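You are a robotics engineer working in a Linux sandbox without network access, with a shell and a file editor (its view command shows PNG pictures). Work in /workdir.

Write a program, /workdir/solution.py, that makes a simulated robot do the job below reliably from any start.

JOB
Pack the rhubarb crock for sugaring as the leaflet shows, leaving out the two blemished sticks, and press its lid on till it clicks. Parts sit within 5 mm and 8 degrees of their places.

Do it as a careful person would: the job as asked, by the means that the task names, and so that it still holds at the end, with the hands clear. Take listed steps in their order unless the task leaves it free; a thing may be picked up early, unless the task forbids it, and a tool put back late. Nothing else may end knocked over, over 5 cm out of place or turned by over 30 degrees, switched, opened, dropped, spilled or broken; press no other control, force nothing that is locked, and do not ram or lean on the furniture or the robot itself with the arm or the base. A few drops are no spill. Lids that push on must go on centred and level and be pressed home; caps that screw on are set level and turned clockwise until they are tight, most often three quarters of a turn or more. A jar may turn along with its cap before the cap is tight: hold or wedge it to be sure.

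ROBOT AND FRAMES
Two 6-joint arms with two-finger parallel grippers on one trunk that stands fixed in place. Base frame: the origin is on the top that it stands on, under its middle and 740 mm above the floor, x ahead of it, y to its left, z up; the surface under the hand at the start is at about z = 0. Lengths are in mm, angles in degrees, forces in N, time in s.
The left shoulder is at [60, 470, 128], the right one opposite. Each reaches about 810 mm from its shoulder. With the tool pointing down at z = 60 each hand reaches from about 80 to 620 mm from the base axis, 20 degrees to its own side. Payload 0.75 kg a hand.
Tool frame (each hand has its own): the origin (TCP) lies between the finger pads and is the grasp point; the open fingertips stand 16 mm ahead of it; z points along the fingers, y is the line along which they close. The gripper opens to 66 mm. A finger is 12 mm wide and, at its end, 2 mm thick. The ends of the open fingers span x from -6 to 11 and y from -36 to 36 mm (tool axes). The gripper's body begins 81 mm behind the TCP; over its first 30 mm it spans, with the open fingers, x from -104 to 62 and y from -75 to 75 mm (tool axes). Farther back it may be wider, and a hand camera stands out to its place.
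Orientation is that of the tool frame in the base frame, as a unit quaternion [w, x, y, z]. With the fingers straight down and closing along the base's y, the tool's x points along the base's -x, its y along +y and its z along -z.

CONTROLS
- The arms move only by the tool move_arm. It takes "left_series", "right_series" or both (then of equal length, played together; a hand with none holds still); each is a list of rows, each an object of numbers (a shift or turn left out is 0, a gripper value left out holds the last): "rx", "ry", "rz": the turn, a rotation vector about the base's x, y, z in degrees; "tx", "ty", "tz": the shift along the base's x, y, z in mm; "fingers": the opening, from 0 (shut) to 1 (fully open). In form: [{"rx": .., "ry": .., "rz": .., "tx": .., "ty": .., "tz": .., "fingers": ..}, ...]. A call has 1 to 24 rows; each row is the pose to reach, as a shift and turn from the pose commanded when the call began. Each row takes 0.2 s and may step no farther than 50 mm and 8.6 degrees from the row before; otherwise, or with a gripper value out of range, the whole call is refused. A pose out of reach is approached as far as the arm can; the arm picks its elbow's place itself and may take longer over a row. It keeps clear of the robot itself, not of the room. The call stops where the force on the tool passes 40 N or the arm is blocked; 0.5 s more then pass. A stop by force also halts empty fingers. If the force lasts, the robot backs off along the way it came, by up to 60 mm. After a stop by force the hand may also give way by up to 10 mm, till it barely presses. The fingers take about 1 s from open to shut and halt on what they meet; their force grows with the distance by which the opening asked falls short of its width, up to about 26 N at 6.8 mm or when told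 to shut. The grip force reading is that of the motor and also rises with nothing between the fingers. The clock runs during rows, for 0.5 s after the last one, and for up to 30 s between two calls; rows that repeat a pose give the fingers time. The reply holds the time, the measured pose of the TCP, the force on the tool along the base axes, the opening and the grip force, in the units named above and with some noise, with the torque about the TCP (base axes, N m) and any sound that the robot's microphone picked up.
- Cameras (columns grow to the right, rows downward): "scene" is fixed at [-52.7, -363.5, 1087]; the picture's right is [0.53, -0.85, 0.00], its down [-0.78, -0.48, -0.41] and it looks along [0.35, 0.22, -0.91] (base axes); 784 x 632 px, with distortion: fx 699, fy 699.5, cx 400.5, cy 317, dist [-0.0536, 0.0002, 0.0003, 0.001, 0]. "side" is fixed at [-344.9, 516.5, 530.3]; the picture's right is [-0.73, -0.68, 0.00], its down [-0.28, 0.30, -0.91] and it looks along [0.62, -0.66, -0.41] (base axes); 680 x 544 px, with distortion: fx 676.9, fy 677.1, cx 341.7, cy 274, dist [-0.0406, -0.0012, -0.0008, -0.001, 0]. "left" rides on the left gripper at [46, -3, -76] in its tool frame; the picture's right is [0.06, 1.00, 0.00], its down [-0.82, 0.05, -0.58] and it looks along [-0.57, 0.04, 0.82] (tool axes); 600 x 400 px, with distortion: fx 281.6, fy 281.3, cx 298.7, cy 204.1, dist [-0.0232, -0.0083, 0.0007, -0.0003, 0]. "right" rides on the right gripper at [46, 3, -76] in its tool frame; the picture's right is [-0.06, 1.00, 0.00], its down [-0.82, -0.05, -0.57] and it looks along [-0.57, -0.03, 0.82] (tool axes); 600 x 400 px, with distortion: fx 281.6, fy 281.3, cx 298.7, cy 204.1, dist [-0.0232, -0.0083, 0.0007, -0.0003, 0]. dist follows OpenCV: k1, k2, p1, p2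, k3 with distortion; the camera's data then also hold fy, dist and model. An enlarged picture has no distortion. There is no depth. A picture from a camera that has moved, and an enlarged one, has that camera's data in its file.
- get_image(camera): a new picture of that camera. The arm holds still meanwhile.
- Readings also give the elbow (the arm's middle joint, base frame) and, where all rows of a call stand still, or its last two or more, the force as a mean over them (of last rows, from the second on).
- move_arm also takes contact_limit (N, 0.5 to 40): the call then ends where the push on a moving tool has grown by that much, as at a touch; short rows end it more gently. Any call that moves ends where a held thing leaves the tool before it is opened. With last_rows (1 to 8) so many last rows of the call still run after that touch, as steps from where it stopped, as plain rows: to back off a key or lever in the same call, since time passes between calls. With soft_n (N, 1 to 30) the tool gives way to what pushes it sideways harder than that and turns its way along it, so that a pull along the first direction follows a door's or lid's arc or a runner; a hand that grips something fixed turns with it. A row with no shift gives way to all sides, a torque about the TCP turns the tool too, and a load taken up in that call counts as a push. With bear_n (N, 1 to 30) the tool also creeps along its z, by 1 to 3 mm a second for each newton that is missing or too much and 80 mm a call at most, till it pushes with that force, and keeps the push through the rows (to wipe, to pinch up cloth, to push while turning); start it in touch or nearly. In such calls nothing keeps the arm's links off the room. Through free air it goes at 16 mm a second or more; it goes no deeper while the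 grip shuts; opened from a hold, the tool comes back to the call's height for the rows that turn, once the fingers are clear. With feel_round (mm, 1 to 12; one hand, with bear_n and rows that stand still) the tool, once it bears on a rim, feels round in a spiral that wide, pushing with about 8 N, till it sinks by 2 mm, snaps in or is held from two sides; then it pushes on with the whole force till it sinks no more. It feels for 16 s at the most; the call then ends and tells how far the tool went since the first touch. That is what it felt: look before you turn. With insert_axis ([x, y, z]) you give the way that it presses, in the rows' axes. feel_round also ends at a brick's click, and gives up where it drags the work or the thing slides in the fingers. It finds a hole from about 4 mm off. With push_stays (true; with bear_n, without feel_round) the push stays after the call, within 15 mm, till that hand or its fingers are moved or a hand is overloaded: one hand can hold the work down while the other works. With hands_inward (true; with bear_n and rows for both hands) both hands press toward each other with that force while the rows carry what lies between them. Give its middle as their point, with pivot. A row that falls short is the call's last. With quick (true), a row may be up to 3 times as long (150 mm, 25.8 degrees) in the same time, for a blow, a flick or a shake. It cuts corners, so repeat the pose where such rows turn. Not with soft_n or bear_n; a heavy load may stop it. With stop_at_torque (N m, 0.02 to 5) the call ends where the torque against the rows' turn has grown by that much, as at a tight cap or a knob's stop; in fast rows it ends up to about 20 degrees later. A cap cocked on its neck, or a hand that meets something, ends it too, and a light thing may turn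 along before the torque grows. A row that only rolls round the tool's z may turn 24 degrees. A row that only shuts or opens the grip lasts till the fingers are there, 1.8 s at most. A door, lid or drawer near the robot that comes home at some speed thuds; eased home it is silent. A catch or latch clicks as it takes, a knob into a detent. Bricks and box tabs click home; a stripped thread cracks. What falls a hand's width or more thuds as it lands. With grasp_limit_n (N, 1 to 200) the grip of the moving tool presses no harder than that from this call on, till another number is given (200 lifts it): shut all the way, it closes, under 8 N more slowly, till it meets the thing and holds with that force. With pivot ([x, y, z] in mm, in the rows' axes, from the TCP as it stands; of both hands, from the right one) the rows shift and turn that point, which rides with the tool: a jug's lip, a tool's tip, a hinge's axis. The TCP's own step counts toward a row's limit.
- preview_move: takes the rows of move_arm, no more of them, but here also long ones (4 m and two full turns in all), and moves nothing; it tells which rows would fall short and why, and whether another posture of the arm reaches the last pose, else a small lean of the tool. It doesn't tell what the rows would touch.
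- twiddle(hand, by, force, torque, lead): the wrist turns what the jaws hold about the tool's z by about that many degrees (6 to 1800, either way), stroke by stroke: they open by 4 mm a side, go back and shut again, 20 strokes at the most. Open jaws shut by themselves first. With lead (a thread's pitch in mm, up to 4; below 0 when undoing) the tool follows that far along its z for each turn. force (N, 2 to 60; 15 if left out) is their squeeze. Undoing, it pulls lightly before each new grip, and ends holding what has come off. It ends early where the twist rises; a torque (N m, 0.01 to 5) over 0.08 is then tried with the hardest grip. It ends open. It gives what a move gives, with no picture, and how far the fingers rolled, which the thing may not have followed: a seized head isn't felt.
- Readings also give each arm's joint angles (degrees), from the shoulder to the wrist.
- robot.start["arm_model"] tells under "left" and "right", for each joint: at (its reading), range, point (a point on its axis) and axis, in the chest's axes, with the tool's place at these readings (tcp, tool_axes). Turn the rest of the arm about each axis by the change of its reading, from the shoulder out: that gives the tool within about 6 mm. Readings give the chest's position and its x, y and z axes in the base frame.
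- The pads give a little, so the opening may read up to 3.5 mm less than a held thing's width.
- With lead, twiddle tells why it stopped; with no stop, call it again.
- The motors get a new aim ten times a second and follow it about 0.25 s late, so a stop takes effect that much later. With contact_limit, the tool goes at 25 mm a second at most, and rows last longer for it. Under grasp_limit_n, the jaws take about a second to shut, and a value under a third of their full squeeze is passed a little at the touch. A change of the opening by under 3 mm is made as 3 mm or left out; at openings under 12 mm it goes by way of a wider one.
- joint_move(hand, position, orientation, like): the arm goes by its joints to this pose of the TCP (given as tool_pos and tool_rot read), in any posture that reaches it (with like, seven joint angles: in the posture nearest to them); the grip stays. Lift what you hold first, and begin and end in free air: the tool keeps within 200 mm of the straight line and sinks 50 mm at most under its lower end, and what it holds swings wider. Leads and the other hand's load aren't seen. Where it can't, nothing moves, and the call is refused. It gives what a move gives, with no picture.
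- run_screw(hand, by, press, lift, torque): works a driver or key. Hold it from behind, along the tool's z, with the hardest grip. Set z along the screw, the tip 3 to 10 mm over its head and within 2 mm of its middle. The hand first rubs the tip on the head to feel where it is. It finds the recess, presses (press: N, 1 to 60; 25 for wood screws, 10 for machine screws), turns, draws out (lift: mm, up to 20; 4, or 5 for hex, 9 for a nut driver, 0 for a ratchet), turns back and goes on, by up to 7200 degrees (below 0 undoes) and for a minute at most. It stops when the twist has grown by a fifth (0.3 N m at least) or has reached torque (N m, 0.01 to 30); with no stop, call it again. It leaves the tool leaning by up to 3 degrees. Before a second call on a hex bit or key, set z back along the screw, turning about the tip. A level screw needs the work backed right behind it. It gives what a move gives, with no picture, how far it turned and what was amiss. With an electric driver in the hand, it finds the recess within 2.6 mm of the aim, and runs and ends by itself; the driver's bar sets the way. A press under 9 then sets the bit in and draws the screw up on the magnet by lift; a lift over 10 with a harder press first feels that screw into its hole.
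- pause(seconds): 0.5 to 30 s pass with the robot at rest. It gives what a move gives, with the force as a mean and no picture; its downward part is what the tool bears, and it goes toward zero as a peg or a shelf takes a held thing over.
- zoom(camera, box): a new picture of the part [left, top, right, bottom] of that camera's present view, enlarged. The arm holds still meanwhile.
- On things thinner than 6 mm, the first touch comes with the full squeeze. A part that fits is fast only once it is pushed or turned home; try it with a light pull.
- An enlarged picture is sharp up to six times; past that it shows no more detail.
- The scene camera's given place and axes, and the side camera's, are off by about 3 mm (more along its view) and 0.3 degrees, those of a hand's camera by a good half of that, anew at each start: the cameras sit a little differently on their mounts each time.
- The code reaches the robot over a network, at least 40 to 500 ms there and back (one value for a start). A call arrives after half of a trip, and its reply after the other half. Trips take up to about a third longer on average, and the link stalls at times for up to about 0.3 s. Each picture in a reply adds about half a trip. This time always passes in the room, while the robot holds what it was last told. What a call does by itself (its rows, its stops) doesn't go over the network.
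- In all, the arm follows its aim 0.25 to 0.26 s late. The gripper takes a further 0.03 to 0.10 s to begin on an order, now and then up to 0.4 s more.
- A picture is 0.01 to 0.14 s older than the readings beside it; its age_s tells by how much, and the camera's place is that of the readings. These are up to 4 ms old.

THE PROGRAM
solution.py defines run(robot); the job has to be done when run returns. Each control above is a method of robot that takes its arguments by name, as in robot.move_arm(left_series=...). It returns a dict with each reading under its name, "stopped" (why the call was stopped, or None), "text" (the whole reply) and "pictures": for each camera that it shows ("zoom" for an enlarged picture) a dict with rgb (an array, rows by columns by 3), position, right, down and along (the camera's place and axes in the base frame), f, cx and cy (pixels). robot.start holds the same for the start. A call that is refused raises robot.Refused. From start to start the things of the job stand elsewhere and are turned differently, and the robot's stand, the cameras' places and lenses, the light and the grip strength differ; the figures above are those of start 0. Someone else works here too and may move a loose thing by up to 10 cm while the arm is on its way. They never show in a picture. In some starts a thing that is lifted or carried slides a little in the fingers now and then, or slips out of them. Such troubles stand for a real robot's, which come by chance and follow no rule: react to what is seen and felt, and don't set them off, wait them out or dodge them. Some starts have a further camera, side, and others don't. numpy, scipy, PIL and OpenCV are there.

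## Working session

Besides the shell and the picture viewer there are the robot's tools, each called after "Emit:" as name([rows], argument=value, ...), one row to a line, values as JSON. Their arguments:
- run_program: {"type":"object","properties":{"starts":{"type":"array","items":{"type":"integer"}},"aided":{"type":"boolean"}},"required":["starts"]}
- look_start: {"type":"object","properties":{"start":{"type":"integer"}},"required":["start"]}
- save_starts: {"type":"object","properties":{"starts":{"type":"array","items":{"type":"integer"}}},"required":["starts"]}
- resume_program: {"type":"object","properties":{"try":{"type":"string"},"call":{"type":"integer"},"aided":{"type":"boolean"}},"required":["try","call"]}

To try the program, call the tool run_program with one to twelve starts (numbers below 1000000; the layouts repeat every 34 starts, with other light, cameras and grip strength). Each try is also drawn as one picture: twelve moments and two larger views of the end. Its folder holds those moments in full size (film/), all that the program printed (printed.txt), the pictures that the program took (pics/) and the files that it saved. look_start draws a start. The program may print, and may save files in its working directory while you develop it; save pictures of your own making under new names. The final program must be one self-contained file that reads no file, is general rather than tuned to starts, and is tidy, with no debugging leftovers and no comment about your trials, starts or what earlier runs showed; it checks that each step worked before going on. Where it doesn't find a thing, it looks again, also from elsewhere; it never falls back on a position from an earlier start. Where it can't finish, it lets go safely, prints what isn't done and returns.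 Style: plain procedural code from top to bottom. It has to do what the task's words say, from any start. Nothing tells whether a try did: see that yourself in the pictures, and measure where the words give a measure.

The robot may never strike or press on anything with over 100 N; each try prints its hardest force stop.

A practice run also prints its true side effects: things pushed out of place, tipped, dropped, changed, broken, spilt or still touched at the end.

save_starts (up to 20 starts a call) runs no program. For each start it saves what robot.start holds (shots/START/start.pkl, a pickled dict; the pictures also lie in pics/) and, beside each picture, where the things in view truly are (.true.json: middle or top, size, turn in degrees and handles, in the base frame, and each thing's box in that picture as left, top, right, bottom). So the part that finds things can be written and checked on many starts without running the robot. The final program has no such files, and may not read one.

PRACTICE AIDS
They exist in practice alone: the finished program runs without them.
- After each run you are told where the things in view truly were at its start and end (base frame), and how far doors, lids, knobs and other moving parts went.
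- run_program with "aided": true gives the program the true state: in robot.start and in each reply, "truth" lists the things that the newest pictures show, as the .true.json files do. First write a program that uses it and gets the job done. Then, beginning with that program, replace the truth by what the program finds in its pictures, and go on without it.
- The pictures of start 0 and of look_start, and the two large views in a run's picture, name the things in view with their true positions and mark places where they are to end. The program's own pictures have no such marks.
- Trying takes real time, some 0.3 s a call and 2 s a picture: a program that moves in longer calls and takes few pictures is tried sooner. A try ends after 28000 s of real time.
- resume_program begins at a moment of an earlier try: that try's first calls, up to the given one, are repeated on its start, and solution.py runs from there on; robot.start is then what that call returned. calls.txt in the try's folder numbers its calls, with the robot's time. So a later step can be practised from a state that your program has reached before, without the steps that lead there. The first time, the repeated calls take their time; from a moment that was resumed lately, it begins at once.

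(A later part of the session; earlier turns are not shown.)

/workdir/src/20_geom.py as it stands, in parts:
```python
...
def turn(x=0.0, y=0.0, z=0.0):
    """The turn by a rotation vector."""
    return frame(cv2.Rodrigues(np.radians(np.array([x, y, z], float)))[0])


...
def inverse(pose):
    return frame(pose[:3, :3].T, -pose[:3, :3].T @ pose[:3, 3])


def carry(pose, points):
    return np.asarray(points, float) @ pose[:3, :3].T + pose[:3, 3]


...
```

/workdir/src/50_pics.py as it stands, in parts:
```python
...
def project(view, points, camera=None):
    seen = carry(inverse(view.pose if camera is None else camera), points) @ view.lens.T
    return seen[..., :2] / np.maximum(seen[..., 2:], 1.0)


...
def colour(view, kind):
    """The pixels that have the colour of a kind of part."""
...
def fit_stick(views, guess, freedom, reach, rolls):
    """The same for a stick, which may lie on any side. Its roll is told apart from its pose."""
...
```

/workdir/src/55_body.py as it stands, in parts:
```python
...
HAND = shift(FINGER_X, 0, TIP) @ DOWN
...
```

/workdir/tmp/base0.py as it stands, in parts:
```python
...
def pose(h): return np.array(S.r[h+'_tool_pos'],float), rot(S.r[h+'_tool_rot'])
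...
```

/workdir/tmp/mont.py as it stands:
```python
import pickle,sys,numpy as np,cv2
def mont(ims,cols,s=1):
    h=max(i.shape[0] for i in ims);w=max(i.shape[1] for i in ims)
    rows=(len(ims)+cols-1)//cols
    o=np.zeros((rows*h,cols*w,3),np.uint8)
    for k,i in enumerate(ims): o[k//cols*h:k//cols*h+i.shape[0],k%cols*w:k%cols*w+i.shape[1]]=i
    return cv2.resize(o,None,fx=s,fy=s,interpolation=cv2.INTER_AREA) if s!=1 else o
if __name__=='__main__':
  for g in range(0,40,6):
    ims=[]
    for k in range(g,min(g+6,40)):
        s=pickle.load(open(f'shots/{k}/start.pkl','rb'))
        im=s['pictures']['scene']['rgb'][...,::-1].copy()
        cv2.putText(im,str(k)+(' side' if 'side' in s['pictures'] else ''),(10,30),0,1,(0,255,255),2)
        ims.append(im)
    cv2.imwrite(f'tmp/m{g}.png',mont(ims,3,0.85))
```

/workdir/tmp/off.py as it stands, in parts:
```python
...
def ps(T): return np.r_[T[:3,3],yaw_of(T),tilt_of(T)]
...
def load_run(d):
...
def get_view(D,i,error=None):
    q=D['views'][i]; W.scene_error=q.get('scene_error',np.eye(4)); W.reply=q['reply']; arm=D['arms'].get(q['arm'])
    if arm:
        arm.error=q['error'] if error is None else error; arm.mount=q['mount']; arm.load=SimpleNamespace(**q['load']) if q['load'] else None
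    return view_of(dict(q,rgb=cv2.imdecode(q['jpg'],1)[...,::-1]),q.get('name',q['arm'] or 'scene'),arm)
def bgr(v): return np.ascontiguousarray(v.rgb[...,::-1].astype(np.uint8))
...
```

View /workdir/start0/pics/000_scene.png

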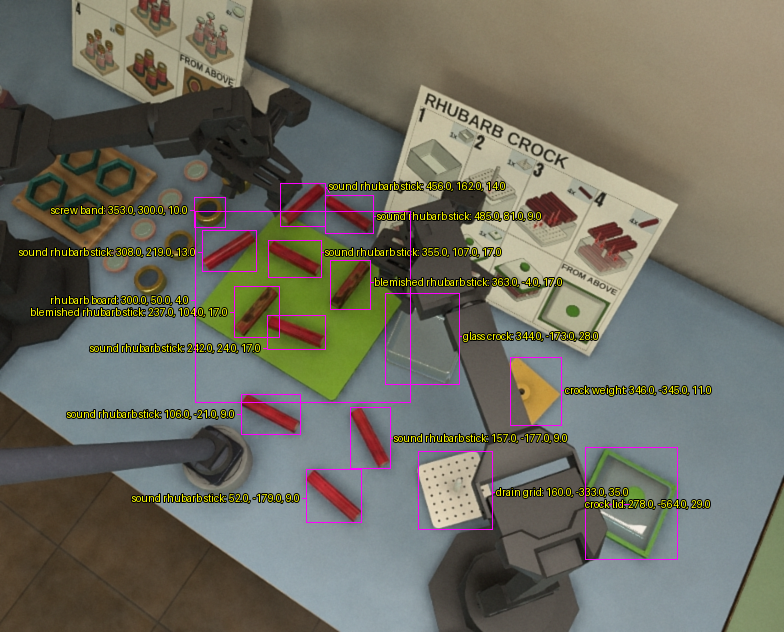

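Emit:
run_program(starts=[136,137,138,139,141,142,143,147,149,155,159,164], aided=true)

```text
start 136: the program ran to its end; ended at 1634 s after 971 calls; force stops 2, the hardest at 48 N; side effects: none; picture: runs/012_start136/film.png
truly, at the start (base frame, mm): glass crock middle [344.0, -173.0, 28.0], turned 100.0 degrees; drain grid middle [160.0, -333.0, 35.0], turned -133.0 degrees; sound rhubarb stick middle [355.0, 107.0, 17.0], turned -88.0 degrees; sound rhubarb stick middle [106.0, -21.0, 9.0], turned -85.0 degrees; sound rhubarb stick middle [157.0, -177.0, 9.0], turned 60.0 degrees; sound rhubarb stick middle [52.0, -179.0, 9.0], turned -98.0 degrees; sound rhubarb stick middle [456.0, 162.0, 14.0], turned 173.0 degrees; sound rhubarb stick middle [242.0, 24.0, 17.0], turned -80.0 degrees; sound rhubarb stick middle [308.0, 219.0, 13.0], turned -23.0 degrees; sound rhubarb stick middle [485.0, 81.0, 9.0], turned -94.0 degrees; crock weight middle [346.0, -345.0, 11.0], turned 78.0 degrees; crock lid middle [278.0, -564.0, 29.0], turned 2.0 degrees; rhubarb crock leaflet middle [559.0, -201.0, 133.0], turned -89.0 degrees; blemished rhubarb stick middle [237.0, 104.0, 17.0], turned -2.0 degrees; rhubarb board middle [300.0, 50.0, 4.0], turned -90.0 degrees; blemished rhubarb stick middle [363.0, -4.0, 17.0], turned -1.0 degrees
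truly, at the end (base frame, mm): glass crock middle [317.0, -191.0, 28.0], turned 96.0 degrees; drain grid middle [318.0, -192.0, 40.0], turned -84.0 degrees; sound rhubarb stick middle [359.0, -196.0, 49.0], turned -82.0 degrees; sound rhubarb stick middle [320.0, -210.0, 20.0], turned -176.0 degrees; sound rhubarb stick middle [318.0, -233.0, 20.0], turned 6.0 degrees; sound rhubarb stick middle [312.0, -176.0, 20.0], turned -174.0 degrees; sound rhubarb stick middle [334.0, -193.0, 38.0], turned 93.0 degrees; sound rhubarb stick middle [311.0, -151.0, 20.0], turned -173.0 degrees; sound rhubarb stick middle [299.0, -199.0, 51.0], turned -82.0 degrees; sound rhubarb stick middle [277.0, -199.0, 38.0], turned -84.0 degrees; crock weight middle [346.0, -349.0, 11.0], turned 92.0 degrees; crock lid middle [278.0, -564.0, 29.0], turned 2.0 degrees; crank cap middle [195.0, -855.0, 9.0], turned -90.0 degrees
Stopped: the weight did not go down into its place. Not done: the weight, checking the weight, the lid

start 137: the program ran to its end; ended at 1117 s after 858 calls; force stops 1, the hardest at 40 N; side effects: none; picture: runs/012_start137/film.png
truly, at the start (base frame, mm): glass crock middle [296.0, -185.0, 28.0], turned 87.0 degrees; drain grid middle [103.0, -171.0, 35.0], turned -14.0 degrees; sound rhubarb stick middle [163.0, -34.0, 13.0], turned 92.0 degrees; sound rhubarb stick middle [124.0, 155.0, 9.0], turned -61.0 degrees; sound rhubarb stick middle [348.0, 98.0, 17.0], turned -177.0 degrees; sound rhubarb stick middle [266.0, -24.0, 17.0], turned -80.0 degrees; sound rhubarb stick middle [306.0, 233.0, 9.0], turned 157.0 degrees; sound rhubarb stick middle [433.0, 213.0, 13.0], turned 10.0 degrees; sound rhubarb stick middle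 [471.0, 97.0, 13.0], turned 9.0 degrees; sound rhubarb stick middle [454.0, -19.0, 9.0], turned 92.0 degrees; crock weight middle [282.0, -346.0, 11.0], turned 147.0 degrees; crock lid middle [342.0, -529.0, 29.0], turned 12.0 degrees; blemished rhubarb stick middle [237.0, 104.0, 17.0], turned -2.0 degrees; rhubarb board middle [300.0, 50.0, 4.0], turned -90.0 degrees; blemished rhubarb stick middle [363.0, -4.0, 17.0], turned -1.0 degrees; screw band middle [353.0, 300.0, 10.0], turned -90.0 degrees
truly, at the end (base frame, mm): glass crock middle [260.0, -204.0, 28.0], turned 82.0 degrees; drain grid middle [258.0, -207.0, 40.0], turned -98.0 degrees; sound rhubarb stick middle [261.0, -164.0, 20.0], turned -8.0 degrees; sound rhubarb stick middle [218.0, -209.0, 51.0], turned -99.0 degrees; sound rhubarb stick middle [258.0, -189.0, 20.0], turned -8.0 degrees; sound rhubarb stick middle [253.0, -245.0, 20.0], turned 172.0 degrees; sound rhubarb stick middle [276.0, -209.0, 38.0], turned 83.0 degrees; sound rhubarb stick middle [243.0, -205.0, 38.0], turned -97.0 degrees; sound rhubarb stick middle [299.0, -213.0, 38.0], turned -96.0 degrees; sound rhubarb stick middle [253.0, -224.0, 20.0], turned -8.0 degrees; crock weight middle [283.0, -347.0, 11.0], turned 129.0 degrees; crock lid middle [342.0, -529.0, 29.0], turned 12.0 degrees; crank cap middle [195.0, -855.0, 9.0], turned -90.0 degrees
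Stopped: the weight did not go down into its place. Not done: the weight, checking the weight, the lid

start 138: the program ran to its end; ended at 1248 s after 936 calls; force stops 1, the hardest at 40 N; side effects: none; picture: runs/012_start138/film.png
truly, at the start (base frame, mm): glass crock middle [278.0, -151.0, 28.0], turned -77.0 degrees; drain grid middle [150.0, -316.0, 35.0], turned 78.0 degrees; sound rhubarb stick middle [165.0, 255.0, 14.0], turned 162.0 degrees; sound rhubarb stick middle [266.0, -13.0, 17.0], turned -2.0 degrees; sound rhubarb stick middle [147.0, 76.0, 13.0], turned 171.0 degrees; sound rhubarb stick middle [504.0, 251.0, 9.0], turned -88.0 degrees; sound rhubarb stick middle [360.0, 261.0, 16.0], turned -36.0 degrees; sound rhubarb stick middle [366.0, 165.0, 17.0], turned 11.0 degrees; sound rhubarb stick middle [373.0, 112.0, 17.0], turned 7.0 degrees; sound rhubarb stick middle [433.0, -101.0, 9.0], turned 16.0 degrees; crock weight middle [350.0, -317.0, 11.0], turned -92.0 degrees; crock lid middle [372.0, -524.0, 29.0], turned -35.0 degrees; blemished rhubarb stick middle [380.0, 58.0, 17.0], turned 7.0 degrees; rhubarb board middle [311.0, 103.0, 4.0], turned -82.0 degrees; blemished rhubarb stick middle [241.0, 148.0, 17.0], turned 6.0 degrees; screw band middle [320.0, 350.0, 10.0], turned -90.0 degrees
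truly, at the end (base frame, mm): glass crock middle [249.0, -173.0, 28.0], turned -80.0 degrees; drain grid middle [247.0, -176.0, 40.0], turned 100.0 degrees; sound rhubarb stick middle [211.0, -190.0, 49.0], turned 100.0 degrees; sound rhubarb stick middle [253.0, -215.0, 20.0], turned 10.0 degrees; sound rhubarb stick middle [249.0, -192.0, 20.0], turned 13.0 degrees; sound rhubarb stick middle [232.0, -183.0, 51.0], turned -79.0 degrees; sound rhubarb stick middle [267.0, -180.0, 49.0], turned -82.0 degrees; sound rhubarb stick middle [290.0, -169.0, 38.0], turned -81.0 degrees; sound rhubarb stick middle [243.0, -161.0, 20.0], turned 10.0 degrees; sound rhubarb stick middle [240.0, -132.0, 20.0], turned 10.0 degrees; crock weight middle [407.0, -237.0, 11.0], turned -66.0 degrees; crock lid middle [372.0, -524.0, 29.0], turned -35.0 degrees; filled jam jar middle [250.0, 760.0, 37.0], turned -82.0 degrees; filled jam jar middle [265.0, 860.0, 37.0], turned -104.0 degrees; filled jam jar middle [360.0, 760.0, 37.0], turned -69.0 degrees; crank cap middle [245.0, -805.0, 9.0], turned -90.0 degrees
Stopped: the weight is not where it was. Not done: the weight, checking the weight, the lid

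start 139: the program ran to its end; ended at 1108 s after 823 calls; force stops 3, the hardest at 40 N; side effects: none; picture: runs/012_start139/film.png
truly, at the start (base frame, mm): glass crock middle [289.0, -55.0, 28.0], turned -93.0 degrees; drain grid middle [143.0, -147.0, 35.0], turned -123.0 degrees; sound rhubarb stick middle [200.0, 335.0, 14.0], turned -169.0 degrees; sound rhubarb stick middle [422.0, -47.0, 9.0], turned 108.0 degrees; sound rhubarb stick middle [255.0, 94.0, 17.0], turned -97.0 degrees; sound rhubarb stick middle [146.0, 138.0, 9.0], turned 96.0 degrees; sound rhubarb stick middle [312.0, 120.0, 17.0], turned 94.0 degrees; sound rhubarb stick middle [412.0, 336.0, 17.0], turned 125.0 degrees; sound rhubarb stick middle [226.0, 395.0, 9.0], turned 4.0 degrees; sound rhubarb stick middle [413.0, 92.0, 17.0], turned -3.0 degrees; crock weight middle [406.0, -189.0, 11.0], turned -102.0 degrees; crock lid middle [571.0, -323.0, 29.0], turned 145.0 degrees; blemished rhubarb stick middle [287.0, 254.0, 17.0], turned -2.0 degrees; rhubarb board middle [350.0, 200.0, 4.0], turned -90.0 degrees; blemished rhubarb stick middle [413.0, 146.0, 17.0], turned -1.0 degrees; rhubarb crock leaflet middle [590.0, 61.0, 133.0], turned -89.0 degrees
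truly, at the end (base frame, mm): glass crock middle [257.0, -59.0, 28.0], turned -95.0 degrees; drain grid middle [255.0, -62.0, 40.0], turned 175.0 degrees; sound rhubarb stick middle [215.0, -65.0, 50.0], turned 83.0 degrees; sound rhubarb stick middle [263.0, -17.0, 20.0], turned -5.0 degrees; sound rhubarb stick middle [254.0, -100.0, 20.0], turned 175.0 degrees; sound rhubarb stick middle [297.0, -66.0, 38.0], turned 84.0 degrees; sound rhubarb stick middle [253.0, -78.0, 20.0], turned -3.0 degrees; sound rhubarb stick middle [274.0, -70.0, 50.0], turned 83.0 degrees; sound rhubarb stick middle [239.0, -64.0, 51.0], turned -94.0 degrees; sound rhubarb stick middle [255.0, -41.0, 20.0], turned 175.0 degrees; crock weight middle [408.0, -189.0, 11.0], turned -61.0 degrees; crock lid middle [571.0, -323.0, 29.0], turned 145.0 degrees; filled jam jar middle [250.0, 860.0, 37.0], turned -82.0 degrees; jam thermometer middle [265.0, -785.0, 41.0], turned -90.0 degrees; crank cap middle [245.0, -705.0, 9.0], turned -90.0 degrees; thermometer holder middle [265.0, -785.0, 33.0], turned -90.0 degrees
Stopped: the weight did not go down into its place. Not done: the weight, checking the weight, the lid

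start 141: the program ran to its end; ended at 1155 s after 852 calls; force stops 0; side effects: none; picture: runs/012_start141/film.png
truly, at the start (base frame, mm): glass crock middle [349.0, -148.0, 28.0], turned -90.0 degrees; drain grid middle [209.0, -242.0, 35.0], turned 63.0 degrees; sound rhubarb stick middle [165.0, 201.0, 9.0], turned 106.0 degrees; sound rhubarb stick middle [222.0, 41.0, 14.0], turned -164.0 degrees; sound rhubarb stick middle [473.0, 156.0, 17.0], turned -151.0 degrees; sound rhubarb stick middle [228.0, -85.0, 9.0], turned -95.0 degrees; sound rhubarb stick middle [242.0, 99.0, 15.0], turned -14.0 degrees; sound rhubarb stick middle [470.0, -153.0, 9.0], turned -62.0 degrees; sound rhubarb stick middle [335.0, 271.0, 15.0], turned -163.0 degrees; sound rhubarb stick middle [338.0, -11.0, 17.0], turned -81.0 degrees; crock weight middle [423.0, -292.0, 11.0], turned -111.0 degrees; crock lid middle [253.0, -534.0, 29.0], turned -96.0 degrees; blemished rhubarb stick middle [318.0, 169.0, 17.0], turned -2.0 degrees; rhubarb board middle [382.0, 115.0, 4.0], turned -90.0 degrees; blemished rhubarb stick middle [445.0, 61.0, 17.0], turned -1.0 degrees; screw band middle [320.0, 350.0, 10.0], turned -90.0 degrees
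truly, at the end (base frame, mm): glass crock middle [328.0, -166.0, 28.0], turned -93.0 degrees; drain grid middle [326.0, -168.0, 40.0], turned 86.0 degrees; sound rhubarb stick middle [345.0, -176.0, 49.0], turned -88.0 degrees; sound rhubarb stick middle [325.0, -151.0, 20.0], turned 175.0 degrees; sound rhubarb stick middle [289.0, -173.0, 49.0], turned -95.0 degrees; sound rhubarb stick middle [322.0, -207.0, 20.0], turned 177.0 degrees; sound rhubarb stick middle [366.0, -178.0, 49.0], turned -88.0 degrees; sound rhubarb stick middle [323.0, -185.0, 20.0], turned 176.0 degrees; sound rhubarb stick middle [310.0, -175.0, 49.0], turned 85.0 degrees; sound rhubarb stick middle [328.0, -124.0, 20.0], turned 177.0 degrees; crock weight middle [422.0, -291.0, 11.0], turned -70.0 degrees; crock lid middle [253.0, -534.0, 29.0], turned -96.0 degrees; crank cap middle [245.0, -805.0, 9.0], turned -90.0 degrees; jam thermometer middle [265.0, -885.0, 41.0], turned -90.0 degrees; glass jar lid middle [235.0, 430.0, 8.0], turned -90.0 degrees; thermometer holder middle [265.0, -885.0, 33.0], turned -90.0 degrees
Stopped: the weight did not go down into its place. Not done: the weight, checking the weight, the lid

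start 142: the program ran to its end; ended at 1362 s after 881 calls; force stops 2, the hardest at 43 N; side effects: none; picture: runs/012_start142/film.png
truly, at the start (base frame, mm): glass crock middle [311.0, -116.0, 28.0], turned -92.0 degrees; drain grid middle [148.0, -138.0, 35.0], turned -105.0 degrees; sound rhubarb stick middle [258.0, 303.0, 15.0], turned -128.0 degrees; sound rhubarb stick middle [149.0, 136.0, 14.0], turned 7.0 degrees; sound rhubarb stick middle [115.0, -9.0, 9.0], turned 136.0 degrees; sound rhubarb stick middle [239.0, 118.0, 17.0], turned -72.0 degrees; sound rhubarb stick middle [397.0, 341.0, 9.0], turned 177.0 degrees; sound rhubarb stick middle [540.0, 212.0, 9.0], turned 3.0 degrees; sound rhubarb stick middle [375.0, 151.0, 17.0], turned 2.0 degrees; sound rhubarb stick middle [436.0, -25.0, 14.0], turned -80.0 degrees; crock weight middle [378.0, -275.0, 11.0], turned 107.0 degrees; crock lid middle [350.0, -446.0, 29.0], turned 147.0 degrees; blemished rhubarb stick middle [247.0, 199.0, 17.0], turned 0.0 degrees; rhubarb board middle [313.0, 148.0, 4.0], turned -88.0 degrees; blemished rhubarb stick middle [378.0, 97.0, 17.0], turned 2.0 degrees; rhubarb crock leaflet middle [573.0, -75.0, 133.0], turned -92.0 degrees
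truly, at the end (base frame, mm): glass crock middle [245.0, -138.0, 28.0], turned -92.0 degrees; drain grid middle [248.0, -138.0, 40.0], turned 178.0 degrees; sound rhubarb stick middle [203.0, -140.0, 39.0], turned 88.0 degrees; sound rhubarb stick middle [242.0, -122.0, 20.0], turned -1.0 degrees; sound rhubarb stick middle [231.0, -97.0, 44.0], turned 0.0 degrees; sound rhubarb stick middle [242.0, -154.0, 20.0], turned 1.0 degrees; sound rhubarb stick middle [224.0, -154.0, 54.0], turned -116.0 degrees; sound rhubarb stick middle [270.0, -145.0, 55.0], turned 93.0 degrees; sound rhubarb stick middle [287.0, -143.0, 39.0], turned 88.0 degrees; sound rhubarb stick middle [242.0, -181.0, 21.0], turned 178.0 degrees; crock weight middle [376.0, -276.0, 11.0], turned 123.0 degrees; crock lid middle [350.0, -446.0, 29.0], turned 147.0 degrees; filled jam jar middle [200.0, 810.0, 37.0], turned -82.0 degrees; filled jam jar middle [310.0, 810.0, 37.0], turned -69.0 degrees; filled jam jar middle [215.0, 910.0, 37.0], turned -104.0 degrees; crank cap middle [195.0, -755.0, 9.0], turned -90.0 degrees
Stopped: the weight did not go down into its place. Not done: the weight, checking the weight, the lid

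start 143: the program ran to its end; ended at 1026 s after 698 calls; force stops 0; side effects: none; picture: runs/012_start143/film.png
truly, at the start (base frame, mm): glass crock middle [94.0, -112.0, 28.0], turned -83.0 degrees; drain grid middle [153.0, -275.0, 35.0], turned -163.0 degrees; sound rhubarb stick middle [135.0, 21.0, 9.0], turned -52.0 degrees; sound rhubarb stick middle [305.0, -192.0, 9.0], turned 167.0 degrees; sound rhubarb stick middle [366.0, 237.0, 17.0], turned -114.0 degrees; sound rhubarb stick middle [409.0, -135.0, 9.0], turned 177.0 degrees; sound rhubarb stick middle [422.0, 93.0, 17.0], turned 174.0 degrees; sound rhubarb stick middle [109.0, 201.0, 9.0], turned -137.0 degrees; sound rhubarb stick middle [449.0, 149.0, 16.0], turned -4.0 degrees; sound rhubarb stick middle [364.0, -34.0, 17.0], turned 62.0 degrees; crock weight middle [355.0, -342.0, 11.0], turned 175.0 degrees; crock lid middle [348.0, -537.0, 29.0], turned -60.0 degrees; blemished rhubarb stick middle [380.0, 54.0, 17.0], turned -1.0 degrees; rhubarb board middle [317.0, 108.0, 4.0], turned -90.0 degrees; blemished rhubarb stick middle [254.0, 163.0, 17.0], turned -3.0 degrees; rhubarb crock leaflet middle [584.0, -115.0, 133.0], turned -90.0 degrees
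truly, at the end (base frame, mm): glass crock middle [83.0, -116.0, 28.0], turned -81.0 degrees; drain grid middle [86.0, -116.0, 40.0], turned -172.0 degrees; sound rhubarb stick middle [88.0, -158.0, 20.0], turned 9.0 degrees; sound rhubarb stick middle [79.0, -77.0, 20.0], turned -171.0 degrees; sound rhubarb stick middle [66.0, -122.0, 38.0], turned 99.0 degrees; sound rhubarb stick middle [77.0, -100.0, 20.0], turned -171.0 degrees; sound rhubarb stick middle [42.0, -126.0, 38.0], turned 99.0 degrees; sound rhubarb stick middle [123.0, -112.0, 38.0], turned 98.0 degrees; sound rhubarb stick middle [102.0, -116.0, 38.0], turned -82.0 degrees; sound rhubarb stick middle [83.0, -136.0, 20.0], turned 10.0 degrees; crock weight middle [86.0, -116.0, 58.0], turned -172.0 degrees; crock lid middle [83.0, -116.0, 77.0], turned 9.0 degrees; filled jam jar middle [200.0, 760.0, 37.0], turned -82.0 degrees; filled jam jar middle [215.0, 860.0, 37.0], turned -104.0 degrees; filled jam jar middle [310.0, 760.0, 37.0], turned -69.0 degrees; crank cap middle [195.0, -805.0, 9.0], turned -90.0 degrees
The crock is packed and its lid has clicked.

start 147: the program ran to its end; ended at 1492 s after 903 calls; force stops 2, the hardest at 41 N; side effects: none; picture: runs/012_start147/film.png
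truly, at the start (base frame, mm): glass crock middle [359.0, -49.0, 28.0], turned -89.0 degrees; drain grid middle [426.0, -423.0, 35.0], turned 104.0 degrees; sound rhubarb stick middle [478.0, 371.0, 9.0], turned 162.0 degrees; sound rhubarb stick middle [109.0, 131.0, 9.0], turned -75.0 degrees; sound rhubarb stick middle [224.0, -94.0, 9.0], turned -168.0 degrees; sound rhubarb stick middle [218.0, -7.0, 9.0], turned 175.0 degrees; sound rhubarb stick middle [244.0, 122.0, 17.0], turned 118.0 degrees; sound rhubarb stick middle [395.0, 20.0, 9.0], turned 180.0 degrees; sound rhubarb stick middle [159.0, 260.0, 9.0], turned 179.0 degrees; sound rhubarb stick middle [418.0, -157.0, 9.0], turned -152.0 degrees; crock weight middle [465.0, -262.0, 11.0], turned -171.0 degrees; crock lid middle [197.0, -292.0, 29.0], turned -21.0 degrees; blemished rhubarb stick middle [413.0, 146.0, 17.0], turned -1.0 degrees; rhubarb board middle [350.0, 200.0, 4.0], turned -90.0 degrees; blemished rhubarb stick middle [287.0, 254.0, 17.0], turned -2.0 degrees; rhubarb crock leaflet middle [626.0, 36.0, 133.0], turned -91.0 degrees
truly, at the end (base frame, mm): glass crock middle [346.0, -57.0, 28.0], turned -90.0 degrees; drain grid middle [347.0, -59.0, 40.0], turned -180.0 degrees; sound rhubarb stick middle [366.0, -60.0, 38.0], turned -91.0 degrees; sound rhubarb stick middle [342.0, -40.0, 20.0], turned 179.0 degrees; sound rhubarb stick middle [342.0, -16.0, 20.0], turned -179.0 degrees; sound rhubarb stick middle [342.0, -75.0, 20.0], turned 180.0 degrees; sound rhubarb stick middle [387.0, -60.0, 38.0], turned -90.0 degrees; sound rhubarb stick middle [328.0, -60.0, 38.0], turned -92.0 degrees; sound rhubarb stick middle [304.0, -54.0, 38.0], turned -90.0 degrees; sound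 rhubarb stick middle [342.0, -99.0, 20.0], turned -180.0 degrees; crock weight middle [347.0, -59.0, 58.0], turned -180.0 degrees; crock lid middle [346.0, -57.0, 77.0], turned 0.0 degrees; filled jam jar middle [250.0, 860.0, 37.0], turned -82.0 degrees; jam thermometer middle [265.0, -785.0, 41.0], turned -90.0 degrees; crank cap middle [245.0, -705.0, 9.0], turned -90.0 degrees; thermometer holder middle [265.0, -785.0, 33.0], turned -90.0 degrees
The crock is packed and its lid has clicked.

start 149: the program ran to its end; ended at 784 s after 509 calls; force stops 6, the hardest at 41 N; side effects: rh stick is still touched; picture: runs/012_start149/film.png
truly, at the start (base frame, mm): glass crock middle [353.0, -139.0, 28.0], turned -14.0 degrees; drain grid middle [199.0, -169.0, 35.0], turned -1.0 degrees; sound rhubarb stick middle [275.0, 246.0, 17.0], turned 105.0 degrees; sound rhubarb stick middle [460.0, -134.0, 9.0], turned -91.0 degrees; sound rhubarb stick middle [192.0, 231.0, 9.0], turned 93.0 degrees; sound rhubarb stick middle [285.0, 57.0, 17.0], turned 107.0 degrees; sound rhubarb stick middle [153.0, 81.0, 9.0], turned -75.0 degrees; sound rhubarb stick middle [500.0, 98.0, 9.0], turned -105.0 degrees; sound rhubarb stick middle [413.0, 272.0, 13.0], turned 152.0 degrees; sound rhubarb stick middle [413.0, -8.0, 17.0], turned -3.0 degrees; crock weight middle [367.0, -321.0, 11.0], turned -138.0 degrees; crock lid middle [245.0, -527.0, 29.0], turned 145.0 degrees; blemished rhubarb stick middle [413.0, 46.0, 17.0], turned -1.0 degrees; rhubarb board middle [350.0, 100.0, 4.0], turned -90.0 degrees; blemished rhubarb stick middle [287.0, 154.0, 17.0], turned -2.0 degrees; screw band middle [320.0, 350.0, 10.0], turned -90.0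 degrees
truly, at the end (base frame, mm): glass crock middle [339.0, -136.0, 28.0], turned -16.0 degrees; drain grid middle [342.0, -135.0, 40.0], turned -16.0 degrees; sound rhubarb stick middle [298.0, -128.0, 51.0], turned 72.0 degrees; sound rhubarb stick middle [349.0, -97.0, 20.0], turned 162.0 degrees; sound rhubarb stick middle [259.0, 4.0, 190.0], turned -52.0 degrees; sound rhubarb stick middle [336.0, -150.0, 21.0], turned -12.0 degrees; sound rhubarb stick middle [341.0, -119.0, 20.0], turned 163.0 degrees; sound rhubarb stick middle [377.0, -150.0, 41.0], turned -105.0 degrees; sound rhubarb stick middle [415.0, 274.0, 13.0], turned 157.0 degrees; sound rhubarb stick middle [325.0, -174.0, 20.0], turned -15.0 degrees; crock weight middle [367.0, -321.0, 11.0], turned -138.0 degrees; crock lid middle [245.0, -527.0, 29.0], turned 145.0 degrees; rhubarb board middle [352.0, 104.0, 4.0], turned -90.0 degrees; blemished rhubarb stick middle [415.0, 50.0, 17.0], turned -1.0 degrees; blemished rhubarb stick middle [289.0, 158.0, 17.0], turned -2.0 degrees; glass jar lid middle [311.0, 430.0, 8.0], turned -90.0 degrees
Stopped: there is no free place to lay a stick. Not done: layer 2, the weight, checking the weight, the lid
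The hands could not be parked: there is no free place to lay a stick

start 155: the program ran to its end; ended at 974 s after 440 calls; force stops 1, the hardest at 40 N; side effects: none; picture: runs/012_start155/film.png
truly, at the start (base frame, mm): glass crock middle [351.0, -175.0, 28.0], turned -92.0 degrees; drain grid middle [278.0, -347.0, 35.0], turned -77.0 degrees; sound rhubarb stick middle [503.0, 72.0, 14.0], turned 176.0 degrees; sound rhubarb stick middle [397.0, 75.0, 17.0], turned -53.0 degrees; sound rhubarb stick middle [184.0, -152.0, 9.0], turned 91.0 degrees; sound rhubarb stick middle [73.0, -9.0, 9.0], turned -95.0 degrees; sound rhubarb stick middle [393.0, 228.0, 9.0], turned 171.0 degrees; sound rhubarb stick middle [461.0, -179.0, 9.0], turned 72.0 degrees; sound rhubarb stick middle [109.0, 178.0, 9.0], turned 161.0 degrees; sound rhubarb stick middle [413.0, -58.0, 17.0], turned -3.0 degrees; crock weight middle [452.0, -348.0, 11.0], turned 96.0 degrees; crock lid middle [352.0, -582.0, 29.0], turned 170.0 degrees; blemished rhubarb stick middle [287.0, 104.0, 17.0], turned -2.0 degrees; rhubarb board middle [350.0, 50.0, 4.0], turned -90.0 degrees; blemished rhubarb stick middle [413.0, -4.0, 17.0], turned -1.0 degrees; screw band middle [320.0, 300.0, 10.0], turned -90.0 degrees
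truly, at the end (base frame, mm): glass crock middle [332.0, -176.0, 28.0], turned -93.0 degrees; drain grid middle [335.0, -173.0, 40.0], turned -93.0 degrees; sound rhubarb stick middle [503.0, 72.0, 14.0], turned 176.0 degrees; sound rhubarb stick middle [397.0, 75.0, 17.0], turned -53.0 degrees; sound rhubarb stick middle [332.0, -134.0, 20.0], turned -3.0 degrees; sound rhubarb stick middle [73.0, -9.0, 9.0], turned -95.0 degrees; sound rhubarb stick middle [393.0, 228.0, 9.0], turned 171.0 degrees; sound rhubarb stick middle [325.0, -190.0, 42.0], turned -180.0 degrees; sound rhubarb stick middle [109.0, 178.0, 9.0], turned 161.0 degrees; sound rhubarb stick middle [329.0, -217.0, 20.0], turned -3.0 degrees; crock weight middle [452.0, -348.0, 11.0], turned 96.0 degrees; crock lid middle [352.0, -582.0, 29.0], turned 170.0 degrees; filled jam jar middle [250.0, 710.0, 37.0], turned -82.0 degrees; filled jam jar middle [360.0, 710.0, 37.0], turned -69.0 degrees; crank cap middle [245.0, -855.0, 9.0], turned -90.0 degrees; jam thermometer middle [265.0, -935.0, 41.0], turned -90.0 degrees
Stopped: the left arm could not be calibrated. Not done: layer 1, layer 2, the weight, checking the weight, the lid

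start 159: the program ran to its end; ended at 866 s after 639 calls; force stops 1, the hardest at 40 N; side effects: rh stick is still touched; picture: runs/012_start159/film.png
truly, at the start (base frame, mm): glass crock middle [156.0, -140.0, 28.0], turned -105.0 degrees; drain grid middle [206.0, -334.0, 35.0], turned -73.0 degrees; sound rhubarb stick middle [237.0, 208.0, 17.0], turned 3.0 degrees; sound rhubarb stick middle [132.0, 53.0, 13.0], turned 10.0 degrees; sound rhubarb stick middle [173.0, -9.0, 17.0], turned -164.0 degrees; sound rhubarb stick middle [348.0, -93.0, 9.0], turned -21.0 degrees; sound rhubarb stick middle [226.0, 288.0, 9.0], turned 12.0 degrees; sound rhubarb stick middle [456.0, 222.0, 9.0], turned -92.0 degrees; sound rhubarb stick middle [336.0, 96.0, 17.0], turned 12.0 degrees; sound rhubarb stick middle [406.0, -342.0, 9.0], turned 20.0 degrees; crock weight middle [377.0, -221.0, 11.0], turned 96.0 degrees; crock lid middle [358.0, -499.0, 29.0], turned 39.0 degrees; blemished rhubarb stick middle [363.0, 46.0, 17.0], turned -1.0 degrees; rhubarb board middle [300.0, 100.0, 4.0], turned -90.0 degrees; blemished rhubarb stick middle [237.0, 154.0, 17.0], turned -2.0 degrees; rhubarb crock leaflet middle [584.0, -115.0, 133.0], turned -90.0 degrees
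truly, at the end (base frame, mm): glass crock middle [144.0, -150.0, 28.0], turned -104.0 degrees; drain grid middle [147.0, -149.0, 40.0], turned -104.0 degrees; sound rhubarb stick middle [106.0, -142.0, 38.0], turned 77.0 degrees; sound rhubarb stick middle [152.0, -109.0, 20.0], turned 166.0 degrees; sound rhubarb stick middle [134.0, -189.0, 20.0], turned -14.0 degrees; sound rhubarb stick middle [138.0, -167.0, 20.0], turned -13.0 degrees; sound rhubarb stick middle [160.0, -160.0, 51.0], turned 76.0 degrees; sound rhubarb stick middle [293.0, 7.0, 144.0], turned -79.0 degrees; sound rhubarb stick middle [184.0, -163.0, 38.0], turned -104.0 degrees; sound rhubarb stick middle [145.0, -132.0, 20.0], turned -14.0 degrees; crock weight middle [377.0, -221.0, 11.0], turned 96.0 degrees; crock lid middle [358.0, -499.0, 29.0], turned 39.0 degrees; blemished rhubarb stick middle [363.0, 46.0, 17.0], turned -1.0 degrees; rhubarb board middle [300.0, 100.0, 4.0], turned -90.0 degrees; blemished rhubarb stick middle [237.0, 154.0, 17.0], turned -2.0 degrees; rhubarb crock leaflet middle [584.0, -115.0, 133.0], turned -90.0 degrees
Stopped: there is no free place to lay a stick. Not done: layer 2, the weight, checking the weight, the lid
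The hands could not be parked: there is no free place to lay a stick

start 164: the program ran to its end; ended at 989 s after 624 calls; force stops 1, the hardest at 40 N; side effects: none; picture: runs/012_start164/film.png
truly, at the start (base frame, mm): glass crock middle [288.0, -193.0, 28.0], turned -92.0 degrees; drain grid middle [182.0, -348.0, 35.0], turned -33.0 degrees; sound rhubarb stick middle [104.0, 148.0, 14.0], turned -152.0 degrees; sound rhubarb stick middle [150.0, -205.0, 9.0], turned -166.0 degrees; sound rhubarb stick middle [224.0, 32.0, 17.0], turned 119.0 degrees; sound rhubarb stick middle [371.0, -35.0, 17.0], turned 177.0 degrees; sound rhubarb stick middle [262.0, -122.0, 11.0], turned 5.0 degrees; sound rhubarb stick middle [125.0, 13.0, 14.0], turned -6.0 degrees; sound rhubarb stick middle [393.0, -174.0, 9.0], turned 79.0 degrees; sound rhubarb stick middle [350.0, 217.0, 17.0], turned -152.0 degrees; crock weight middle [359.0, -343.0, 11.0], turned -108.0 degrees; crock lid middle [342.0, -558.0, 29.0], turned 110.0 degrees; blemished rhubarb stick middle [348.0, 19.0, 17.0], turned 9.0 degrees; rhubarb board middle [277.0, 61.0, 4.0], turned -80.0 degrees; blemished rhubarb stick middle [206.0, 104.0, 17.0], turned 7.0 degrees; rhubarb crock leaflet middle [553.0, -182.0, 133.0], turned -88.0 degrees
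truly, at the end (base frame, mm): glass crock middle [258.0, -200.0, 28.0], turned -94.0 degrees; drain grid middle [260.0, -198.0, 40.0], turned -4.0 degrees; sound rhubarb stick middle [275.0, -205.0, 38.0], turned 87.0 degrees; sound rhubarb stick middle [298.0, -205.0, 38.0], turned -95.0 degrees; sound rhubarb stick middle [257.0, -213.0, 20.0], turned -179.0 degrees; sound rhubarb stick middle [262.0, -158.0, 20.0], turned -4.0 degrees; sound rhubarb stick middle [216.0, -199.0, 38.0], turned 86.0 degrees; sound rhubarb stick middle [256.0, -181.0, 20.0], turned 177.0 degrees; sound rhubarb stick middle [253.0, -241.0, 20.0], turned 177.0 degrees; sound rhubarb stick middle [240.0, -202.0, 38.0], turned 87.0 degrees; crock weight middle [261.0, -197.0, 58.0], turned -94.0 degrees; crock lid middle [258.0, -200.0, 77.0], turned 176.0 degrees; filled jam jar middle [310.0, 710.0, 37.0], turned -69.0 degrees; glass jar lid middle [337.0, 380.0, 8.0], turned -90.0 degrees; glass jar lid middle [261.0, 380.0, 8.0], turned -90.0 degrees; jar closing leaflet middle [583.0, 565.0, 133.0], turned -90.0 degrees
The crock is packed and its lid has clicked.
```

```bash
cd /workdir && grep -v "^[0-9]* \(sight\|refit\|stick\|grip\)" runs/012_start141/dev.txt | cut -c1-260 | head -120
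```

```text
0 STEP finding the parts ()
5 survey []
5 STEP calibrating the arm 
16 STEP facing the crock ()
16 STEP the grid ()
18 crock 0.93 [-1.5 -3.3  0.7 -2.8] 94
18 TRUE top [ 1.5  0.9 -0.2] 
33 load grid 0.93 [ 0.3 -0.4  0.  -0.  -0.3 -0.1] 0 9.1
35 load grid 0.94 [-0.2  0.1  0.2  0.   0.3 -0. ] 0 9.1
37 crock 0.0 [ 0.5  0.  -0.7  0.2] 11
37 crock not seen
43 lower 53.0 None [-1.1  2.  -1.3  0.1  0.6  0.1] [1.9, 0.4, 3.6]
44 lower 46.0 None [ 0.4  0.5  2.2 -0.1  0.2 -0.2] [0.7, 0.4, 3.8]
45 lower 13.0 None [ 2.2  1.4  3.4  0.3 -0.2 -0.3] [1.3, 0.8, 3.1]
49 lower 5.0 None [-0.6  0.2 -1.7 -0.1 -0.1  0. ] [0.2, 0.3, 3.0]
51 STEP checking the grid ()
53 crock 0.89 [ 0.5  0.  -0.1 -0.1] 95
53 TRUE top [ 1.   0.9 -0.2] gr(0 0 40 y0 t0)
53 grid in 0.97 [ 0.6 -0.2  5.   0.1 -0.2 -0. ]
59 crock 0.86 [-0.7  0.8  0.2 -0. ] 86
59 TRUE top [ 1.7  0.1 -0.2] gr(0 0 40 y0 t0)
59 STEP layer 1 (0, -20.5, 25)
72 load stick 0.74 [ 4.5  0.2 -8.3 -0.1 -8.9 -0.9] -2.05 19.0
72 held [37.2  0.2 -0.3 -0.9  8.9] -2.05
91 load stick 0.56 [  0.1  -0.6   3.4  -0.1 -12.2  -0.5] -2.07 19.0
91 held [31.1 -0.6  8.7 -0.5 12.1] -2.07
112 load stick 0.62 [ 1.5 -0.2 -1.8  0.  -2.   0.2] -4.98 19.0
112 held [32.2 -0.2  4.4  0.2  1.9] -4.98
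115 crock 0.92 [-1.4 -0.1 -0.9  0.1] 38
116 TRUE hover [ 3.1  0.2 -0.2] gr(0 0 40 y0 t0) st(-2 -21 98 y0 t3)
126 release [ 0.3  0.1  0.9 -0.   0.2  0.1] 19.0
130 crock 0.9 [-0.7 -0.1  0.4 -0.4] 96
130 TRUE top [1.8 0.4 0.2] gr(1 0 40 y0 t0) st(-4 -21 20 y0 t0)
130 STEP layer 1 (0, 20.5, 25)
145 load stick 0.61 [  1.6   0.3  -4.9   0.1 -14.5   0.4] 175.89 19.0
145 held [33.3  0.3 -1.3  0.4 14. ] 175.89
163 load stick 0.82 [ 4.  -0.1 -6.5 -0.  -6.5 -0.3] -1.68 19.0
163 held [36.3 -0.1 -0.6 -0.3  6.6] -1.68
182 load stick 0.74 [-0.6 -0.4 -2.5  0.  -4.5  0.2] -0.47 19.0
182 held [30.9 -0.4  2.5  0.2  4.7] -0.47
185 crock 0.87 [-1.4 -0.3 -0.4 -0.4] 38
186 TRUE hover [3.1 0.7 0.6] gr(1 0 40 y0 t0) st(-4 -21 20 y0 t0) st(1 21 94 y0 t0)
192 release [ 0.1 -0.3 -0.4  0.   0.  -0.1] 19.0
196 crock 0.9 [1.6 0.1 0.5 0.4] 96
196 TRUE top [1.6 0.6 0.1] gr(1 0 40 y0 t0) st(-4 -21 20 y0 t0) st(-2 20 20 y-1 t0)
196 STEP layer 1 (0,)
209 pushed [ 0.6 -0.4  0.   0.   0.1 -0.1]
211 pushed [ 0.1 -0.5  1.1 -0.1 -0.3  0. ]
215 crock 0.9 [ 0.1  0.3 -0.   0.1] 96
215 TRUE top [1.5 0.2 0.1] gr(1 0 40 y0 t0) st(-3 -42 20 y0 t0) st(-1 41 20 y0 t0)
215 STEP layer 1 (0, -17.8, 28.5)
226 load stick 0.54 [  4.2  -1.5  -9.    0.2 -19.2   0.9] 163.01 19.0
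226 held [36.3 -1.5 -4.3  0.9 19.1] 163.01
246 load stick 0.66 [ 0.1 -0.7  0.1 -0.  -1.1 -0.1] 0.62 19.0
246 held [32.2 -0.7  6.  -0.1  1.4] 0.62
249 crock 0.9 [-1.8 -0.6 -0.5 -0.1] 37
250 TRUE hover [3.3 0.8 0.2] gr(1 0 40 y0 t0) st(-3 -42 20 y0 t0) st(1 -20 98 y-1 t1) st(-1 41 20 y0 t0)
254 release [ 0.7  0.1  0.6 -0.2 -0.1 -0.2] 19.0
258 crock 0.9 [1.7 0.5 0.6 0.1] 96
258 TRUE top [1.6 0.3 0.1] gr(1 0 40 y0 t0) st(-3 -42 20 y0 t0) st(-3 -19 20 y-2 t0) st(-1 41 20 y0 t0)
258 STEP layer 1 (0, 17.8, 28.5)
271 load stick 0.8 [ 2.5 -0.3 -2.5  0.  -2.8  0.9] -1.45 19.0
271 held [34.1 -0.3  2.9  0.9  2.9] -1.45
274 crock 0.89 [-3.1 -0.3 -0.5 -0.5] 37
275 TRUE hover [4.7 0.7 0.6] gr(1 0 40 y0 t0) st(-7 16 100 y1 t2) st(-3 -42 20 y0 t0) st(-3 -19 20 y-2 t0) st(-1 41 20 y0 t0)
288 release [ 1.3 -1.6 -0.7  0.1 -0.2 -0.1] 15.6
292 crock 0.96 [-5.4 -2.   0.3  1.1] 96
292 TRUE top [1.1 0.6 0.5] gr(3 -3 40 y-1 t0) st(0 17 20 y-2 t0) st(-3 -42 20 y0 t0) st(-2 -21 20 y-1 t0) st(1 40 20 y-2 t0)
292 STEP layer 2 (1, -20.5, 36.0)
316 load stick 0.72 [ 0.7 -0.7 -3.6 -0.  -5.  -0.6] 4.28 19.0
316 held [16.7 -0.7  2.6 -0.6  4.9] 4.28
342 load stick 0.58 [ 3.  -0.7 -2.5 -0.  -3.4 -0.1] 3.46 19.0
342 held [34.9 -0.7  1.6 -0.1  3.2] 3.46
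343 TROUBLE row 1 steps farther than a row can; nothing moved
353 survey []
368 load stick 0.57 [ 0.4 -1.  -5.   0.  -5.2  0.5] 176.15 19.0
368 held [31.6 -1.   1.1  0.5  5. ] 176.15
385 load stick 0.78 [ 2.7 -0.4 -2.8  0.  -3.   0.5] -0.57 19.0
385 held [34.6 -0.4  2.2  0.5  2.5] -0.57
388 crock 0.78 [ 0.3 -2.2 -0.3 -0.8] 36
389 TRUE hover [0.8 2.9 1.4] gr(3 -3 40 y-1 t0) st(0 17 20 y-2 t0) st(-3 -42 20 y0 t0) st(21 -7 97 y1 t2) st(-2 -21 20 y-1 t0) st(1 40 20 y-2 t0)
400 release [-0.8 -1.1 -0.4 -0.1 -0.3 -0.1] 16.1
404 crock 0.96 [-1.4  0.3  0.  -0.3] 96
404 TRUE top [1.2 0.5 0.7] gr(3 -2 40 y-1 t0) st(1 17 20 y-3 t0) st(-2 -42 20 y0 t0) st(20 -7 51 y-3 t17) st(-2 -20 20 y-1 t0) st(1 42 20 y0 t0)
404 STEP layer 2 (1, 20.5, 36.0)
419 load stick 0.78 [ 3.6 -1.7 -2.8 -0.  -1.1 -1.4] -0.77 19.0
419 held [19.  -1.7  3.3 -1.4  0.7] -0.77
444 load stick 0.63 [ 3.1 -0.3 -2.4  0.  -3.3  0.9] -0.13 19.0
444 held [34.2 -0.3  4.   0.9  3.3] -0.13
448 crock 0.8 [ 0.5 -2.7 -0.  -0.7] 35
449 TRUE hover [0.8 3.2 1.3] gr(3 -2 40 y-1 t0) st(1 17 20 y-3 t0) st(-19 -8 99 y0 t3) st(-2 -42 20 y0 t0) st(20 -7 51 y-3 t17) st(-2 -20 20 y-1 t0) st(1 42 20 y0 t0)
459 release [ 0.3  1.   3.4  0.4 -0.2 -0. ] 15.1
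463 crock 0.95 [-0.8 -1.   0.1  0.1] 95
463 TRUE top [1.6 0.2 0.3] gr(2 -2 40 y0 t0) st(-0 18 20 y-2 t0) st(-22 -7 51 y-1 t18) st(-2 -42 20 y0 t0) st(20 -7 51 y-2 t17) st(-2 -19 20 y-1 t0) st(0 42 20 y0 t0)
463 STEP layer 2 (1,)
477 pushed [-1.   0.7 -0.2 -0.4  0.7 -0.3]
482 pushed [ 1.   0.7 -0.9  0.4 -0.3 -0.1]
486 crock 0.97 [-2.  -2.   0.1 -1.5] 96
486 TRUE top [ 0.7  0.2 -0.3] gr(3 -2 40 y0 t0) st(1 18 20 y-2 t0) st(-42 -5 51 y0 t17) st(-1 -41 20 y0 t0) st(42 -6 51 y2 t17) st(-1 -19 20 y-1 t0) st(1 42 20 y0 t0)
486 STEP layer 2 (1, -17.8, 46.5)
497 load stick 0.83 [ 2.   0.  -1.7 -0.  -1.7 -0.6] -2.08 19.0
497 held [18.5  0.   4.5 -0.6  1.9] -2.08
519 load stick 0.65 [ 2.6 -0.2 -2.9  0.  -2.8  1.1] -0.79 19.0
519 held [34.6 -0.2  5.3  1.1  3.4] -0.79
523 crock 0.63 [-0.6 -2.4  0.3 -1.1] 35
524 TRUE hover [1.3 2.6 0.8] gr(3 -2 40 y0 t0) st(19 -9 101 y1 t3) st(1 18 20 y-2 t0) st(-42 -5 51 y0 t17) st(-1 -41 20 y0 t0) st(42 -6 51 y2 t17) st(-1 -19 20 y-1 t0) st(1 42 20 y0 t0)
531 release [ 0.5 -3.1 -3.5 -0.3  0.2 -0.1] 19.0
535 crock 0.88 [ 0.8  1.4 -0.3  1. ] 96
535 TRUE top [ 1.5  0.3 -0.2] gr(-1 -1 40 y-1 t0) st(16 -9 50 y3 t21) st(-3 19 20 y-3 t0) st(-42 -5 51 y0 t17) st(-4 -41 20 y0 t0) st(39 -9 50 y6 t21) st(-4 -19 20 y-1 t0) st(-2 42 20 y0 t0)
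535 STEP layer 2 (1, 17.8, 46.5)
549 load stick 0.71 [-0.1 -1.2  0.1 -0.   0.  -0.9] -5.04 19.0
549 held [17.2 -1.2  4.4 -0.9  0.3] -5.04
575 load stick 0.73 [ 2.8 -1.1 -3.4 -0.  -3.1 -0.4] -1.05 19.0
575 held [35.5 -1.1  2.1 -0.4  2.6] -1.05
576 TROUBLE row 1 steps farther than a row can; nothing moved
587 survey []
602 load stick 0.71 [ 0.9 -0.7 -8.8  0.   4.7 -0.1] 178.82 19.0
602 held [33.2 -0.7 -2.1 -0.1  4.6] 178.82
624 load stick 0.78 [ 2.3 -0.2 -3.9  0.  -4.2  0.3] 1.37 19.0
624 held [33.8 -0.2  2.1  0.3  4.6] 1.37
```

```bash
cd /workdir/tmp && cat > t12.py <<'E'
from off import *
D=load_run('/workdir/runs/'+sys.argv[1]); ims=[]
for c in map(int,sys.argv[2:]):
    v=get_view(D,D['idx'][c]); arm=v.arm; part=arm.load
    tool=v.tool
    fit=fit_stick([v],tool@part.held,np.array([8,1,3,8,6,2]),8,(0,180))
    print(c,fit.share,fit.roll,ps(HAND@part.held),ps(HAND@inverse(tool)@fit.pose))
    im=bgr(v); m=colour(v,'stick')
    for s in fit.sightings:
        for p in s.pixels: cv2.circle(im,tuple(int(x) for x in p),2,(0,255,0),-1)
        for p in project(v,carry(fit.pose@turn(x=fit.roll),s.points)): cv2.circle(im,tuple(int(x) for x in p),1,(255,255,0),-1)
    im[v.clear==0]//=2
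    ims+= [im,cv2.cvtColor((m*255).astype(np.uint8),cv2.COLOR_GRAY2BGR)]
cv2.imwrite('a.png',mont(ims,4,0.75))
E
python3 t12.py 012_start141 72 112 145 226 385 444
```

```text
72 0.7827969732857787 -2.372143646682698 [32.7   0.    8.03  0.    0.01] [37.98 -0.71 -0.97 -1.04  9.75]
112 0.6092054974762156 -2.589948059497201 [30.71  0.    6.18  0.    0.05] [32.91 -0.84  4.36  0.18  2.27]
145 0.6340022754139334 -11.482758733069483 [31.68  0.    3.59  0.    0.45] [33.91 -0.1   1.97  0.85 10.16]
226 0.5349853214680111 166.0630238554813 [32.15  0.    4.75  0.    0.13] [36.14 -1.62 -1.89  0.71 16.02]
385 0.7823663763652763 -0.4867855376849787 [31.93  0.    4.98  0.    0.52] [35.55 -0.52  2.13  0.51  2.37]
444 0.6369292658202758 2.582290613277434 [31.11  0.    6.48  0.    0.05] [33.77 -0.35  3.77  0.82  3.07]
```

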